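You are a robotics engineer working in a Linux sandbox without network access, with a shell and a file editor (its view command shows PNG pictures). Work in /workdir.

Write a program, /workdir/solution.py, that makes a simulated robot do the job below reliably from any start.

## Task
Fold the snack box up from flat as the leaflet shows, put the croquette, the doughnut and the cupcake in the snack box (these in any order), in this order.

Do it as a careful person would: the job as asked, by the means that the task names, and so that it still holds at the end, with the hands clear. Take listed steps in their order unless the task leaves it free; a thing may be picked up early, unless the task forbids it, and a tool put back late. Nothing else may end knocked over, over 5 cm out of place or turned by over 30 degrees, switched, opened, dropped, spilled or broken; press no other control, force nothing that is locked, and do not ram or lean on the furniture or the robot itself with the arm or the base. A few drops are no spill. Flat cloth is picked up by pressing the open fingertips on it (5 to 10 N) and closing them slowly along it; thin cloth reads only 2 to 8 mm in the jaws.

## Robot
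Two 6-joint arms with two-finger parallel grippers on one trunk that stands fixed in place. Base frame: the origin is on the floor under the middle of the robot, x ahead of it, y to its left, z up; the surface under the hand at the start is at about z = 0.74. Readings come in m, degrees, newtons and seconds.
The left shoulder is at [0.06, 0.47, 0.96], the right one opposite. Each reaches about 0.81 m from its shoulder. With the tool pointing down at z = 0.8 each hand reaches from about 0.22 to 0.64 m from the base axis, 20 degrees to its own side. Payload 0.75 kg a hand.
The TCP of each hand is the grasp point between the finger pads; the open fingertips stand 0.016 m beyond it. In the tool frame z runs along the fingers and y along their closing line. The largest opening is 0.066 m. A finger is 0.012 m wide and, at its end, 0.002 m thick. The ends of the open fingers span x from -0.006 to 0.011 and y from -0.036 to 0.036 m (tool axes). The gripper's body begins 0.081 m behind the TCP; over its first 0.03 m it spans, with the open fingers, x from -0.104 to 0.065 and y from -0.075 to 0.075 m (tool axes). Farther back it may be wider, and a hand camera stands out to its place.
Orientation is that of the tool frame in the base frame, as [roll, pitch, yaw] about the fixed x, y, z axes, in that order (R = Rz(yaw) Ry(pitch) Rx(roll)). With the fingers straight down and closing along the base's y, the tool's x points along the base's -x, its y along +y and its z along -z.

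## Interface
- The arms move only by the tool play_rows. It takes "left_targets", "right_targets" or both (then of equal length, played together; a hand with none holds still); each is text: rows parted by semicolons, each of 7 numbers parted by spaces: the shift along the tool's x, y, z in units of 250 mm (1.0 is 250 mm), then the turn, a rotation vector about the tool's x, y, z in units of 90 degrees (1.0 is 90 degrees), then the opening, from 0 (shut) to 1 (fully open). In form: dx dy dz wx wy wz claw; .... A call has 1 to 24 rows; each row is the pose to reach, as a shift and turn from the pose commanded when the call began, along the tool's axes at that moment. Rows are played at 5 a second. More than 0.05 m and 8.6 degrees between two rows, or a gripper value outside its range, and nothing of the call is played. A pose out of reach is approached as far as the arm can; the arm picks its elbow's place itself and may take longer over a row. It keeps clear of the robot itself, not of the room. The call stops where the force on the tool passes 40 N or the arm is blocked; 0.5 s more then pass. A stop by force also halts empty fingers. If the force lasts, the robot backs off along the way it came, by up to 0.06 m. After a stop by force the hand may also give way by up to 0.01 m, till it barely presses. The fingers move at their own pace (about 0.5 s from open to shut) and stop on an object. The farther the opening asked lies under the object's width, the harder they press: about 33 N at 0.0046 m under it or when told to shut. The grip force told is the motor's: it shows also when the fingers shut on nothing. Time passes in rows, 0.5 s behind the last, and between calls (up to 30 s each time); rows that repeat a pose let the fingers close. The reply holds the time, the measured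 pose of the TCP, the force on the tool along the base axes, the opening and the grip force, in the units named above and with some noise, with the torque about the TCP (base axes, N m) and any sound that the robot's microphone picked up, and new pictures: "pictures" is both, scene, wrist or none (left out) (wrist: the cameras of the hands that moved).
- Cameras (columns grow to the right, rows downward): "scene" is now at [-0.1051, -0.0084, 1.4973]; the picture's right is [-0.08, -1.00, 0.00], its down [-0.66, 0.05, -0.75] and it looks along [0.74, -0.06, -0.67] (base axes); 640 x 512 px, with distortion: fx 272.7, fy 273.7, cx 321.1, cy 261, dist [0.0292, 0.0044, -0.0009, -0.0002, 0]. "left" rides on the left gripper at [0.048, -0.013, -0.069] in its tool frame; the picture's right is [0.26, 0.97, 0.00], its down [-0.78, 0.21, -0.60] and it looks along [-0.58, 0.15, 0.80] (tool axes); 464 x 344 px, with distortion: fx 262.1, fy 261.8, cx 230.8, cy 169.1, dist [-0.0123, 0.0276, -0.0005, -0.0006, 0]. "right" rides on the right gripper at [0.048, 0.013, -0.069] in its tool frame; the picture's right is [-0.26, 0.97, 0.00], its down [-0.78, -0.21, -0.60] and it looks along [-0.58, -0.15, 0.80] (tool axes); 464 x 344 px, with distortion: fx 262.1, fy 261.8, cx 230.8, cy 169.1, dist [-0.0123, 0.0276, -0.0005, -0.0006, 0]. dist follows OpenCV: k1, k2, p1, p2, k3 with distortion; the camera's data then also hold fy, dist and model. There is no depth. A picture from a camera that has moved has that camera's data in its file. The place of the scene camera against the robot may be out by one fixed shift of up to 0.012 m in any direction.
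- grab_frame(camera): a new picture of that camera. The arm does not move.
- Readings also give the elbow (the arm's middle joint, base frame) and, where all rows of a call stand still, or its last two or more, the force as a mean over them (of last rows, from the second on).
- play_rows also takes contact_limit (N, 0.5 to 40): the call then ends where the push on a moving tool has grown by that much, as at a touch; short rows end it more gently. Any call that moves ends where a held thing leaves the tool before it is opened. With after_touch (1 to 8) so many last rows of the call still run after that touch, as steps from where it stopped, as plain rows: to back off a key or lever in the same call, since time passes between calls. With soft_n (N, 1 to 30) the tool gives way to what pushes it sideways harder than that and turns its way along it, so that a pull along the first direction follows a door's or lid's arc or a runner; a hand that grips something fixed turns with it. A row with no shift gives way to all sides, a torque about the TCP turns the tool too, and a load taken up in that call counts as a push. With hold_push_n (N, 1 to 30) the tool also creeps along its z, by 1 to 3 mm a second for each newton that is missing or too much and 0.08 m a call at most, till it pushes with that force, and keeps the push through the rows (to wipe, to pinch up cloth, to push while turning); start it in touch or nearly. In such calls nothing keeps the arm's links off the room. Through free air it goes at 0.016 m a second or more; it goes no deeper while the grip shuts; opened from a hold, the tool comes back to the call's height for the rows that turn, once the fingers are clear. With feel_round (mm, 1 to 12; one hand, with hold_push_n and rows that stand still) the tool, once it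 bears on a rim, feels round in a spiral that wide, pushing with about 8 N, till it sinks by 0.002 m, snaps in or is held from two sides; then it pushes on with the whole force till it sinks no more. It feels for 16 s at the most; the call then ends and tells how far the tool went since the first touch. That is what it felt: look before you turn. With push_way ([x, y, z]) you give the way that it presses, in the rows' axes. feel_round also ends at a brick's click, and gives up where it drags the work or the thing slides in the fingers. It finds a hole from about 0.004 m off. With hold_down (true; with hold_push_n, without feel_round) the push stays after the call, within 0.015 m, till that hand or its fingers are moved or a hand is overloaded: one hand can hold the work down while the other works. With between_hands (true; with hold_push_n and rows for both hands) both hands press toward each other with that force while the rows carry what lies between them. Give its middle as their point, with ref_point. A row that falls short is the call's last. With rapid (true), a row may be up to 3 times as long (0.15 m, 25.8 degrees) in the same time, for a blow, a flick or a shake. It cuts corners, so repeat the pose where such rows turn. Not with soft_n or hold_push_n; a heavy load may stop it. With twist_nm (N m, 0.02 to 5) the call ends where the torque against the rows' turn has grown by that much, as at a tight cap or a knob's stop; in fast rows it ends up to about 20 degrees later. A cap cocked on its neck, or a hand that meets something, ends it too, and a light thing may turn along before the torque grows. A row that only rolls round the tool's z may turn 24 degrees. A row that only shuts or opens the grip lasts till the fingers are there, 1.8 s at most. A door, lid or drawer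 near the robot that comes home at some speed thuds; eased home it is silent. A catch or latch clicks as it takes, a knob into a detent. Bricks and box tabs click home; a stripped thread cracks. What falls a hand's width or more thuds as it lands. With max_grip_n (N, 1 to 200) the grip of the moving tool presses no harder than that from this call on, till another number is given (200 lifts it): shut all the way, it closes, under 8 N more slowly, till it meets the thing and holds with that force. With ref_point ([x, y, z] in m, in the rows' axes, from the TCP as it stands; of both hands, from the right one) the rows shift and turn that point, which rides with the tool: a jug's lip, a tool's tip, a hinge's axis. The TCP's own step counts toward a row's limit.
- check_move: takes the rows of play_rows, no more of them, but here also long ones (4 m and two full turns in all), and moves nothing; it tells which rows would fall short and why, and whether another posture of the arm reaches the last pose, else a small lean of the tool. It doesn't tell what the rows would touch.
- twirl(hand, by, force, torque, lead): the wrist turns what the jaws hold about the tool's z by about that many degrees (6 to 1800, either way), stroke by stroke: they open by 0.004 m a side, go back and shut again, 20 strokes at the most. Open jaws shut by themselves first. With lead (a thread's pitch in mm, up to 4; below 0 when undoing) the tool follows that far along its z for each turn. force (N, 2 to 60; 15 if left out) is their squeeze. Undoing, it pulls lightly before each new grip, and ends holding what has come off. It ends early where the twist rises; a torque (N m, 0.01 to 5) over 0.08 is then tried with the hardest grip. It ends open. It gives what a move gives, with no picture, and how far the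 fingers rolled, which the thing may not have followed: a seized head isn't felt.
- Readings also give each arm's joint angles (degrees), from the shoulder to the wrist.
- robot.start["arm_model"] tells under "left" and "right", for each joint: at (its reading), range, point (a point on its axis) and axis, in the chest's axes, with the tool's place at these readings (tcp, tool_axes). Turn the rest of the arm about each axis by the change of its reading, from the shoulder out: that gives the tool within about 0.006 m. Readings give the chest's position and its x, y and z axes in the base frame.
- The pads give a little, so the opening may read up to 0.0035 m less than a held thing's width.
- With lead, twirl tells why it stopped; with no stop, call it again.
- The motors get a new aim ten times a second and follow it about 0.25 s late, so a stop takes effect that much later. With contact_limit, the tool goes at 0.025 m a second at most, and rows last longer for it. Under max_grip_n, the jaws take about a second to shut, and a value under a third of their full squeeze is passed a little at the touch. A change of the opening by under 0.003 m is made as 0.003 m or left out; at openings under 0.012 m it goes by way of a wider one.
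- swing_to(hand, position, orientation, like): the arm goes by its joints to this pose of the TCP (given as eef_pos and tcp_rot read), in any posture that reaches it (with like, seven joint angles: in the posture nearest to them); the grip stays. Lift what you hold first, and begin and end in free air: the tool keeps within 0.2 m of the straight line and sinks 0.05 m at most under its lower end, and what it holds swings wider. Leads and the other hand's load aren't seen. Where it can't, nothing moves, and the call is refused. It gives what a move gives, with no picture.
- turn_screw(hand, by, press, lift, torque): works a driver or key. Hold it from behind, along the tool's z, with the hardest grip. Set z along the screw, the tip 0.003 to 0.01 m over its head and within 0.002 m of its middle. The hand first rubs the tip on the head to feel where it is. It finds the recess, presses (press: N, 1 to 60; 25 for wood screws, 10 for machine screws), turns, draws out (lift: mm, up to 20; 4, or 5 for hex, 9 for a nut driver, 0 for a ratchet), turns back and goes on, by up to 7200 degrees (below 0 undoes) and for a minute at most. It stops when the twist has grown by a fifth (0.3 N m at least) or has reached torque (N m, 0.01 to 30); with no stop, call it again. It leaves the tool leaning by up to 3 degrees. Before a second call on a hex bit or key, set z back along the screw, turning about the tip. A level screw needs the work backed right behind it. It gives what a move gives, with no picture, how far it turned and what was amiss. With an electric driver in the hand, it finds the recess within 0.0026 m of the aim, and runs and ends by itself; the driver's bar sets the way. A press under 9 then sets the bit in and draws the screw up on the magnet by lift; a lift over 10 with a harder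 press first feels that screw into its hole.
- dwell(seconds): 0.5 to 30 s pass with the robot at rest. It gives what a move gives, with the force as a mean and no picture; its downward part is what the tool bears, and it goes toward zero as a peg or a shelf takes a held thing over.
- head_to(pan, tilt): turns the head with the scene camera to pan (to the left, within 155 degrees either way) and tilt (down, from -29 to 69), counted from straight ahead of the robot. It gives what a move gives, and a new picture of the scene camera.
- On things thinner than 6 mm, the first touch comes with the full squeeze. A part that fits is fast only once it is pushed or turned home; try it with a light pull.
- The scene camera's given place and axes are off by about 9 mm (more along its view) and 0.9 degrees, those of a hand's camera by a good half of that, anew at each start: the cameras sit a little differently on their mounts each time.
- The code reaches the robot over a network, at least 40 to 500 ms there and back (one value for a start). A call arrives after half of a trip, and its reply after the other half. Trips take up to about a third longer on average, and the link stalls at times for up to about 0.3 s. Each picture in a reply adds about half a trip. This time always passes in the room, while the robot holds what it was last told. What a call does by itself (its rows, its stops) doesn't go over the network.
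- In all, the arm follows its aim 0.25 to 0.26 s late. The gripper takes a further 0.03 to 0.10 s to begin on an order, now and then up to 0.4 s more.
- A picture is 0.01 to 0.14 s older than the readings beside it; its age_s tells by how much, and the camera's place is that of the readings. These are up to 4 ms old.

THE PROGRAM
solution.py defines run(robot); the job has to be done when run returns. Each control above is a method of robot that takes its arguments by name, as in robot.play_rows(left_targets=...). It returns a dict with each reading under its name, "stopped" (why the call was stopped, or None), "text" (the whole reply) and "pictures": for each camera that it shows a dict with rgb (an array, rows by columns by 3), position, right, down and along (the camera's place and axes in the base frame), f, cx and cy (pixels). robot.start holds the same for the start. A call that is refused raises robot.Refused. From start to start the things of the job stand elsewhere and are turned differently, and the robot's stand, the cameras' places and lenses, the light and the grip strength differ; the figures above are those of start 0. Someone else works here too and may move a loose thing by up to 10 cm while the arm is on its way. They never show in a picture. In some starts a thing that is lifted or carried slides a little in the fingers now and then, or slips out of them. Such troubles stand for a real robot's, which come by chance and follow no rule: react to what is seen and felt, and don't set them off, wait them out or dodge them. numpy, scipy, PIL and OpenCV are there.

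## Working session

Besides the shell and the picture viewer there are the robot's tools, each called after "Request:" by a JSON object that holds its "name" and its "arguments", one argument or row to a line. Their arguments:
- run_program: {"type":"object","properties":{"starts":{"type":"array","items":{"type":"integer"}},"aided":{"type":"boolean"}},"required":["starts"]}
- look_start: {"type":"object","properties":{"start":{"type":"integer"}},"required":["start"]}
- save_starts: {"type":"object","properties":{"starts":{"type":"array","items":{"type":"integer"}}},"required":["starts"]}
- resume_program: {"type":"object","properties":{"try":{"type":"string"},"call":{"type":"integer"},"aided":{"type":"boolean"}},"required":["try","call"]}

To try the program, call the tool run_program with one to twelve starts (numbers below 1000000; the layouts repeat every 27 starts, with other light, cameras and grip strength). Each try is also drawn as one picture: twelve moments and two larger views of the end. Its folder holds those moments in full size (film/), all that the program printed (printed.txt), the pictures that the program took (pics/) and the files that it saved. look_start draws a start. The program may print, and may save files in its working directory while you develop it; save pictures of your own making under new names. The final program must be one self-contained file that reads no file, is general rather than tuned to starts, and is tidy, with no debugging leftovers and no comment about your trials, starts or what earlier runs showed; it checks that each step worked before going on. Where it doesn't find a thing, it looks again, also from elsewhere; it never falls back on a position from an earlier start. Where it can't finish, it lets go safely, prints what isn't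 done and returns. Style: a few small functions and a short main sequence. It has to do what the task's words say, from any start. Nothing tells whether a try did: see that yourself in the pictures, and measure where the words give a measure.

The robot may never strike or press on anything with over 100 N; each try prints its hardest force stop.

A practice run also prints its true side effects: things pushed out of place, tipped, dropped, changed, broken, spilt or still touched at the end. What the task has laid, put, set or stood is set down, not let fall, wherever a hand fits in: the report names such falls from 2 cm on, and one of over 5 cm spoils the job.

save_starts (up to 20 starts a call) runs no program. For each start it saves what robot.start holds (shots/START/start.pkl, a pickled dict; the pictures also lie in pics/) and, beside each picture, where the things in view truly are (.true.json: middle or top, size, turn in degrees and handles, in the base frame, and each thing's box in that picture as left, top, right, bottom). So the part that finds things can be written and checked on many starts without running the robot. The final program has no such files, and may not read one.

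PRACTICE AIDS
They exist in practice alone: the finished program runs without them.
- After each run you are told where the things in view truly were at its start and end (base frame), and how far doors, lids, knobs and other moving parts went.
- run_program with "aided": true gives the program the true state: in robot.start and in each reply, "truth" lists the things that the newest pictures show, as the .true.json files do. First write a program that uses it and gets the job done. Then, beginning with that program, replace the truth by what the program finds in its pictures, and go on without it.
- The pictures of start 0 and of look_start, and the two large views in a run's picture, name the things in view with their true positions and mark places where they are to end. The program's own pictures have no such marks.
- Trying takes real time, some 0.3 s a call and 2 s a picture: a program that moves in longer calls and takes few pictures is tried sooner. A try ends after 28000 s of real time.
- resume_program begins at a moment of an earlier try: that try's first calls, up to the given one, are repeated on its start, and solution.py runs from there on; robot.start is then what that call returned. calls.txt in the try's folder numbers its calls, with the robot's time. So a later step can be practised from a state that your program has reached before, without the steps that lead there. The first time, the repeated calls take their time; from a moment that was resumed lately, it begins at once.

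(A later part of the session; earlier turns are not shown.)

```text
truly, at the start (base frame, m): snack box middle [0.386, 0.219, 0.741], turned 126.0 degrees; croquette middle [0.472, -0.147, 0.759], turned 43.0 degrees; snack box inside top [0.383, 0.217, 0.743], turned 126.0 degrees; doughnut middle [0.53, -0.209, 0.756], turned 43.0 degrees; cupcake middle [0.59, -0.274, 0.763], turned 43.0 degrees; snack box back wall middle [0.313, 0.166, 0.741], turned to 0.0 degrees (shut 90.0, open 0.0); snack box left back ear middle [0.388, 0.066, 0.741], turned to 0.0 degrees (shut 90.0, open 0.0); snack box right back ear middle [0.241, 0.267, 0.741], turned to 0.0 degrees (shut 90.0, open 0.0); snack box left outer wall middle [0.459, 0.121, 0.741], turned to 0.0 degrees (shut 90.0, open 0.0); snack box right outer wall middle [0.314, 0.318, 0.741], turned to 0.0 degrees (shut 90.0, open 0.0); snack box left wall top middle [0.475, 0.099, 0.741], turned to 0.0 degrees (shut 90.0, open 0.0); snack box front wall middle [0.459, 0.273, 0.741], turned to 0.0 degrees (shut 90.0, open 0.0); snack box right wall top middle [0.298, 0.34, 0.741], turned to 0.0 degrees (shut 90.0, open 0.0); snack box left inner wall middle [0.491, 0.077, 0.741], turned to 0.0 degrees (shut 90.0, open 0.0); snack box right inner wall middle [0.282, 0.362, 0.741], turned to 0.0 degrees (shut 90.0, open 0.0); snack box left front ear middle [0.532, 0.172, 0.741], turned to 0.0 degrees (shut 90.0, open 0.0)
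truly, at the end (base frame, m): snack box middle [0.378, 0.028, 0.741], turned 2.0 degrees; croquette middle [0.375, 0.023, 0.758], turned 91.0 degrees; snack box inside top [0.378, 0.032, 0.743], turned 2.0 degrees; doughnut middle [0.325, 0.024, 0.755], turned 16.0 degrees; cupcake middle [0.436, 0.032, 0.762], turned 24.0 degrees; cake tray middle [0.53, -0.209, 0.746], turned 43.0 degrees; snack box back wall middle [0.376, 0.095, 0.766], turned to 89.5 degrees (shut 90.0, open 0.0); snack box left wall top middle [0.282, 0.026, 0.789], turned to 93.4 degrees (shut 90.0, open 0.0); snack box front wall middle [0.379, -0.038, 0.766], turned to 90.4 degrees (shut 90.0, open 0.0); snack box left inner wall middle [0.286, 0.026, 0.766], turned to 85.7 degrees (shut 90.0, open 0.0); snack box left outer wall middle [0.279, 0.026, 0.766], turned to 89.4 degrees (shut 90.0, open 0.0); snack box right wall top middle [0.473, 0.031, 0.789], turned to 93.9 degrees (shut 90.0, open 0.0); snack box leaflet middle [0.714, 0.247, 0.873], turned -99.0 degrees; snack box right inner wall middle [0.469, 0.031, 0.765], turned to 85.3 degrees (shut 90.0, open 0.0); snack box right outer wall middle [0.476, 0.031, 0.766], turned to 89.4 degrees (shut 90.0, open 0.0)
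truly, parts that move: snack box back wall turns from 90 (shut) to 0 (open) degrees: 0 at the start, 0 to 142.9 on the way, 89.5 at the end; snack box left back ear turns from 90 (shut) to 0 (open) degrees: 0 at the start, -13.6 to 137.6 on the way, 89.5 at the end; snack box right back ear turns from 90 (shut) to 0 (open) degrees: 0 at the start, -13.6 to 141.2 on the way, 89.6 at the end; snack box left outer wall turns from 90 (shut) to 0 (open) degrees: 0 at the start, 0 to 90.9 on the way, 89.4 at the end; snack box right outer wall turns from 90 (shut) to 0 (open) degrees: 0 at the start, 0 to 90.6 on the way, 89.4 at the end; snack box left wall top turns from 90 (shut) to 0 (open) degrees: 0 at the start, -0.1 to 99 on the way, 93.4 at the end; snack box front wall turns from 90 (shut) to 0 (open) degrees: 0 at the start, 0 to 129.3 on the way, 90.4 at the end; snack box right wall top turns from 90 (shut) to 0 (open) degrees: 0 at the start, 0 to 99.2 on the way, 93.9 at the end
The box is folded and the food is in it.

start 1093: the program ran to its end; ended at 1200 s after 624 calls; force stops 1, the hardest at 40 N; side effects: none; picture: runs/105_start1093/film.png
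truly, at the start (base frame, m): snack box middle [0.371, 0.14, 0.741], turned 82.0 degrees; croquette middle [0.382, -0.226, 0.759], turned -24.0 degrees; snack box inside top [0.367, 0.14, 0.743], turned 82.0 degrees; doughnut middle [0.348, -0.304, 0.756], turned -24.0 degrees; cupcake middle [0.313, -0.385, 0.763], turned -24.0 degrees; snack box left outer wall middle [0.354, 0.018, 0.741], turned to 0.0 degrees (shut 90.0, open 0.0); snack box back wall middle [0.282, 0.153, 0.741], turned to 0.0 degrees (shut 90.0, open 0.0); snack box left wall top middle [0.35, -0.009, 0.741], turned to 0.0 degrees (shut 90.0, open 0.0); snack box left back ear middle [0.265, 0.03, 0.741], turned to 0.0 degrees (shut 90.0, open 0.0); snack box left inner wall middle [0.346, -0.035, 0.741], turned to 0.0 degrees (shut 90.0, open 0.0); snack box front wall middle [0.461, 0.126, 0.741], turned to 0.0 degrees (shut 90.0, open 0.0); snack box left front ear middle [0.442, 0.004, 0.741], turned to 0.0 degrees (shut 90.0, open 0.0); cake tray middle [0.348, -0.304, 0.746], turned -24.0 degrees; snack box right outer wall middle [0.389, 0.261, 0.741], turned to 0.0 degrees (shut 90.0, open 0.0); snack box right back ear middle [0.301, 0.275, 0.741], turned to 0.0 degrees (shut 90.0, open 0.0); snack box right wall top middle [0.393, 0.288, 0.741], turned to 0.0 degrees (shut 90.0, open 0.0)
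truly, at the end (base frame, m): snack box middle [0.378, 0.057, 0.741], turned -1.0 degrees; croquette middle [0.371, 0.047, 0.758], turned 94.0 degrees; snack box inside top [0.378, 0.061, 0.743], turned -1.0 degrees; doughnut middle [0.426, 0.062, 0.755], turned -54.0 degrees; cupcake middle [0.319, 0.056, 0.762], turned -43.0 degrees; cake tray middle [0.348, -0.304, 0.746], turned -24.0 degrees; snack box back wall middle [0.379, 0.123, 0.766], turned to 89.5 degrees (shut 90.0, open 0.0); snack box left wall top middle [0.283, 0.058, 0.789], turned to 93.7 degrees (shut 90.0, open 0.0); snack box left inner wall middle [0.287, 0.058, 0.765], turned to 85.4 degrees (shut 90.0, open 0.0); snack box left outer wall middle [0.28, 0.058, 0.766], turned to 89.4 degrees (shut 90.0, open 0.0); snack box right wall top middle [0.473, 0.056, 0.789], turned to 93.6 degrees (shut 90.0, open 0.0); snack box right inner wall middle [0.47, 0.056, 0.766], turned to 85.6 degrees (shut 90.0, open 0.0); snack box right outer wall middle [0.477, 0.056, 0.766], turned to 89.4 degrees (shut 90.0, open 0.0); snack box front wall middle [0.377, -0.01, 0.766], turned to 90.3 degrees (shut 90.0, open 0.0)
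truly, parts that move: snack box left outer wall turns from 90 (shut) to 0 (open) degrees: 0 at the start, 0 to 91.1 on the way, 89.4 at the end; snack box back wall turns from 90 (shut) to 0 (open) degrees: 0 at the start, 0 to 143.9 on the way, 89.5 at the end; snack box left wall top turns from 90 (shut) to 0 (open) degrees: 0 at the start, 0 to 99.8 on the way, 93.7 at the end; snack box left back ear turns from 90 (shut) to 0 (open) degrees: 0 at the start, -16.5 to 147.1 on the way, 89.6 at the end; snack box left inner wall turns from 90 (shut) to 0 (open) degrees: 0 at the start, 0 to 98.5 on the way, 85.4 at the end; snack box front wall turns from 90 (shut) to 0 (open) degrees: 0 at the start, 0 to 128.5 on the way, 90.3 at the end; snack box left front ear turns from 90 (shut) to 0 (open) degrees: 0 at the start, 0 to 141.4 on the way, 89.6 at the end; snack box right outer wall turns from 90 (shut) to 0 (open) degrees: 0 at the start, 0 to 90.6 on the way, 89.4 at the end
The box is folded and the food is in it.

start 1094: the program ran to its end; ended at 1205 s after 637 calls; force stops 0; side effects: none; picture: runs/105_start1094/film.png
truly, at the start (base frame, m): snack box middle [0.412, 0.004, 0.741], turned -131.0 degrees; croquette middle [0.527, -0.312, 0.759], turned -81.0 degrees; snack box inside top [0.415, 0.001, 0.743], turned -131.0 degrees; doughnut middle [0.443, -0.325, 0.756], turned -81.0 degrees; cupcake middle [0.356, -0.339, 0.763], turned -81.0 degrees; cake tray middle [0.443, -0.325, 0.746], turned -81.0 degrees; snack box front wall middle [0.344, 0.063, 0.741], turned to 0.0 degrees (shut 90.0, open 0.0); snack box right front ear middle [0.263, -0.031, 0.741], turned to 0.0 degrees (shut 90.0, open 0.0);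 snack box right outer wall middle [0.331, -0.088, 0.741], turned to 0.0 degrees (shut 90.0, open 0.0); snack box right wall top middle [0.313, -0.109, 0.741], turned to 0.0 degrees (shut 90.0, open 0.0); snack box back wall middle [0.48, -0.056, 0.741], turned to 0.0 degrees (shut 90.0, open 0.0); snack box right inner wall middle [0.295, -0.129, 0.741], turned to 0.0 degrees (shut 90.0, open 0.0); snack box left front ear middle [0.427, 0.156, 0.741], turned to 0.0 degrees (shut 90.0, open 0.0); snack box left outer wall middle [0.493, 0.095, 0.741], turned to 0.0 degrees (shut 90.0, open 0.0); snack box right back ear middle [0.397, -0.149, 0.741], turned to 0.0 degrees (shut 90.0, open 0.0); snack box left wall top middle [0.511, 0.116, 0.741], turned to 0.0 degrees (shut 90.0, open 0.0)
truly, at the end (base frame, m): snack box middle [0.391, 0.025, 0.741], turned 178.0 degrees; croquette middle [0.389, 0.023, 0.758], turned -93.0 degrees; snack box inside top [0.391, 0.021, 0.743], turned 178.0 degrees; doughnut middle [0.338, 0.022, 0.755], turned -105.0 degrees; cupcake middle [0.45, 0.028, 0.762], turned -136.0 degrees; cake tray middle [0.443, -0.325, 0.746], turned -81.0 degrees; snack box front wall middle [0.394, 0.092, 0.766], turned to 89.5 degrees (shut 90.0, open 0.0); snack box right wall top middle [0.296, 0.029, 0.789], turned to 93.1 degrees (shut 90.0, open 0.0); snack box back wall middle [0.388, -0.041, 0.766], turned to 90.5 degrees (shut 90.0, open 0.0); snack box right inner wall middle [0.3, 0.029, 0.766], turned to 86.0 degrees (shut 90.0, open 0.0); snack box right outer wall middle [0.293, 0.029, 0.766], turned to 89.4 degrees (shut 90.0, open 0.0); snack box left wall top middle [0.486, 0.021, 0.789], turned to 94.6 degrees (shut 90.0,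 open 0.0); snack box left inner wall middle [0.482, 0.022, 0.765], turned to 84.5 degrees (shut 90.0, open 0.0); snack box left outer wall middle [0.489, 0.021, 0.766], turned to 89.4 degrees (shut 90.0, open 0.0)
truly, parts that move: snack box front wall turns from 90 (shut) to 0 (open) degrees: 0 at the start, 0 to 144.1 on the way, 89.5 at the end; snack box right front ear turns from 90 (shut) to 0 (open) degrees: 0 at the start, -16.8 to 138.4 on the way, 89.5 at the end; snack box right outer wall turns from 90 (shut) to 0 (open) degrees: 0 at the start, 0 to 90.7 on the way, 89.4 at the end; snack box right wall top turns from 90 (shut) to 0 (open) degrees: 0 at the start, -0.1 to 99.4 on the way, 93.1 at the end; snack box back wall turns from 90 (shut) to 0 (open) degrees: 0 at the start, 0 to 126.7 on the way, 90.5 at the end; snack box right inner wall turns from 90 (shut) to 0 (open) degrees: 0 at the start, 0 to 108.8 on the way, 86 at the end; snack box left front ear turns from 90 (shut) to 0 (open) degrees: 0 at the start, -16.8 to 141.8 on the way, 89.6 at the end; snack box left outer wall turns from 90 (shut) to 0 (open) degrees: 0 at the start, 0 to 90.6 on the way, 89.4 at the end
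The box is folded and the food is in it.
```

```bash
cd /workdir && cp -r src src_105; cmp final_105.py solution.py && for d in runs/105_*; do cmp $d/solution.py solution.py; done; echo checked; grep -n "^import\|^from\|open(" solution.py; python3 -m pyflakes solution.py 2>&1 | head -5
```

```text
checked
7:import contextlib
8:import re
10:import cv2
11:import numpy as np
12:from scipy.spatial.transform import Rotation
python3.13: No module named pyflakes
```

View /workdir/runs/105_start1090/film.png

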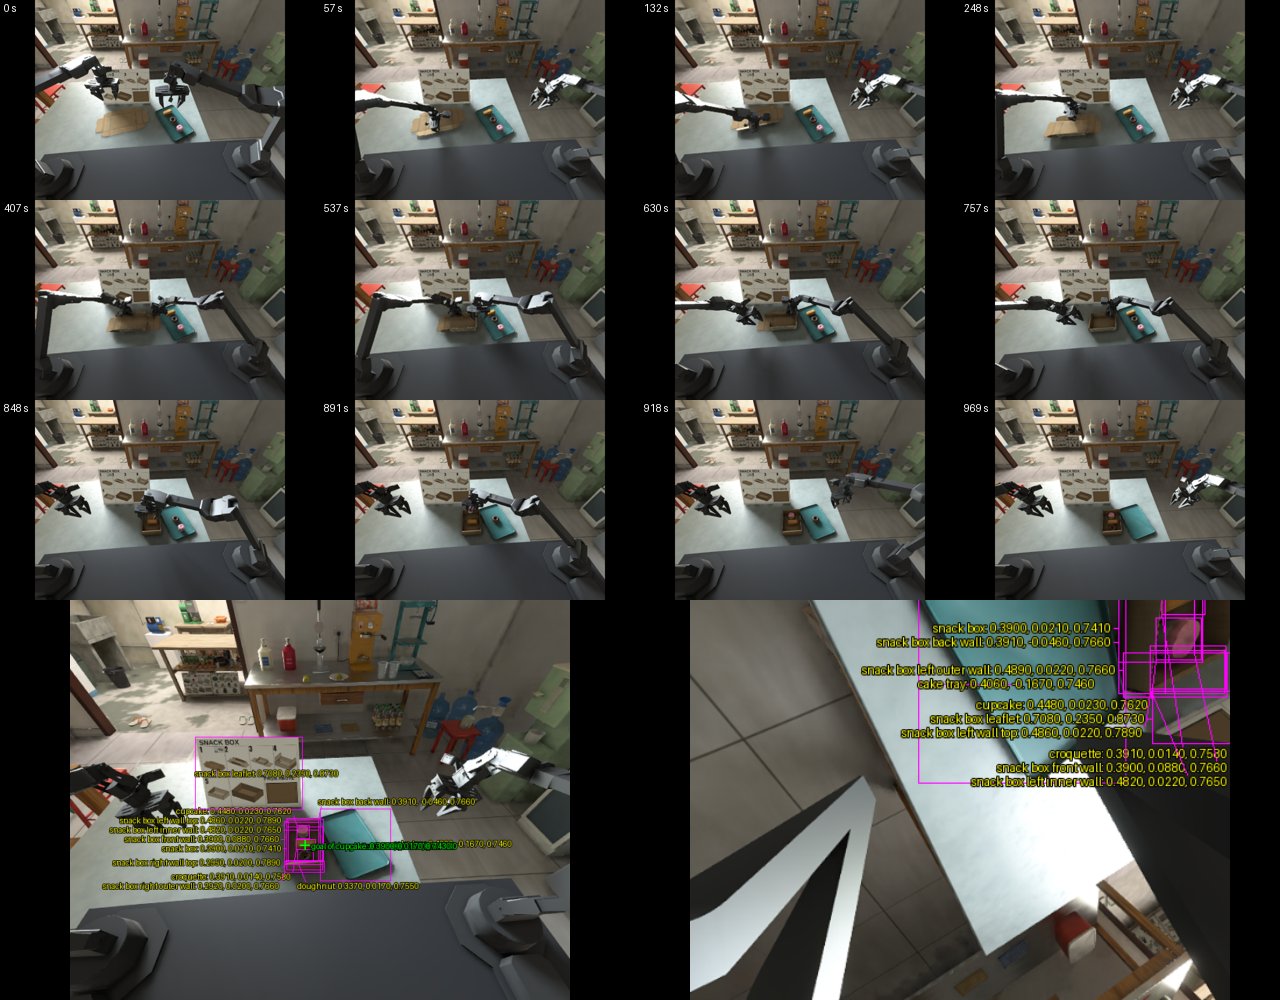

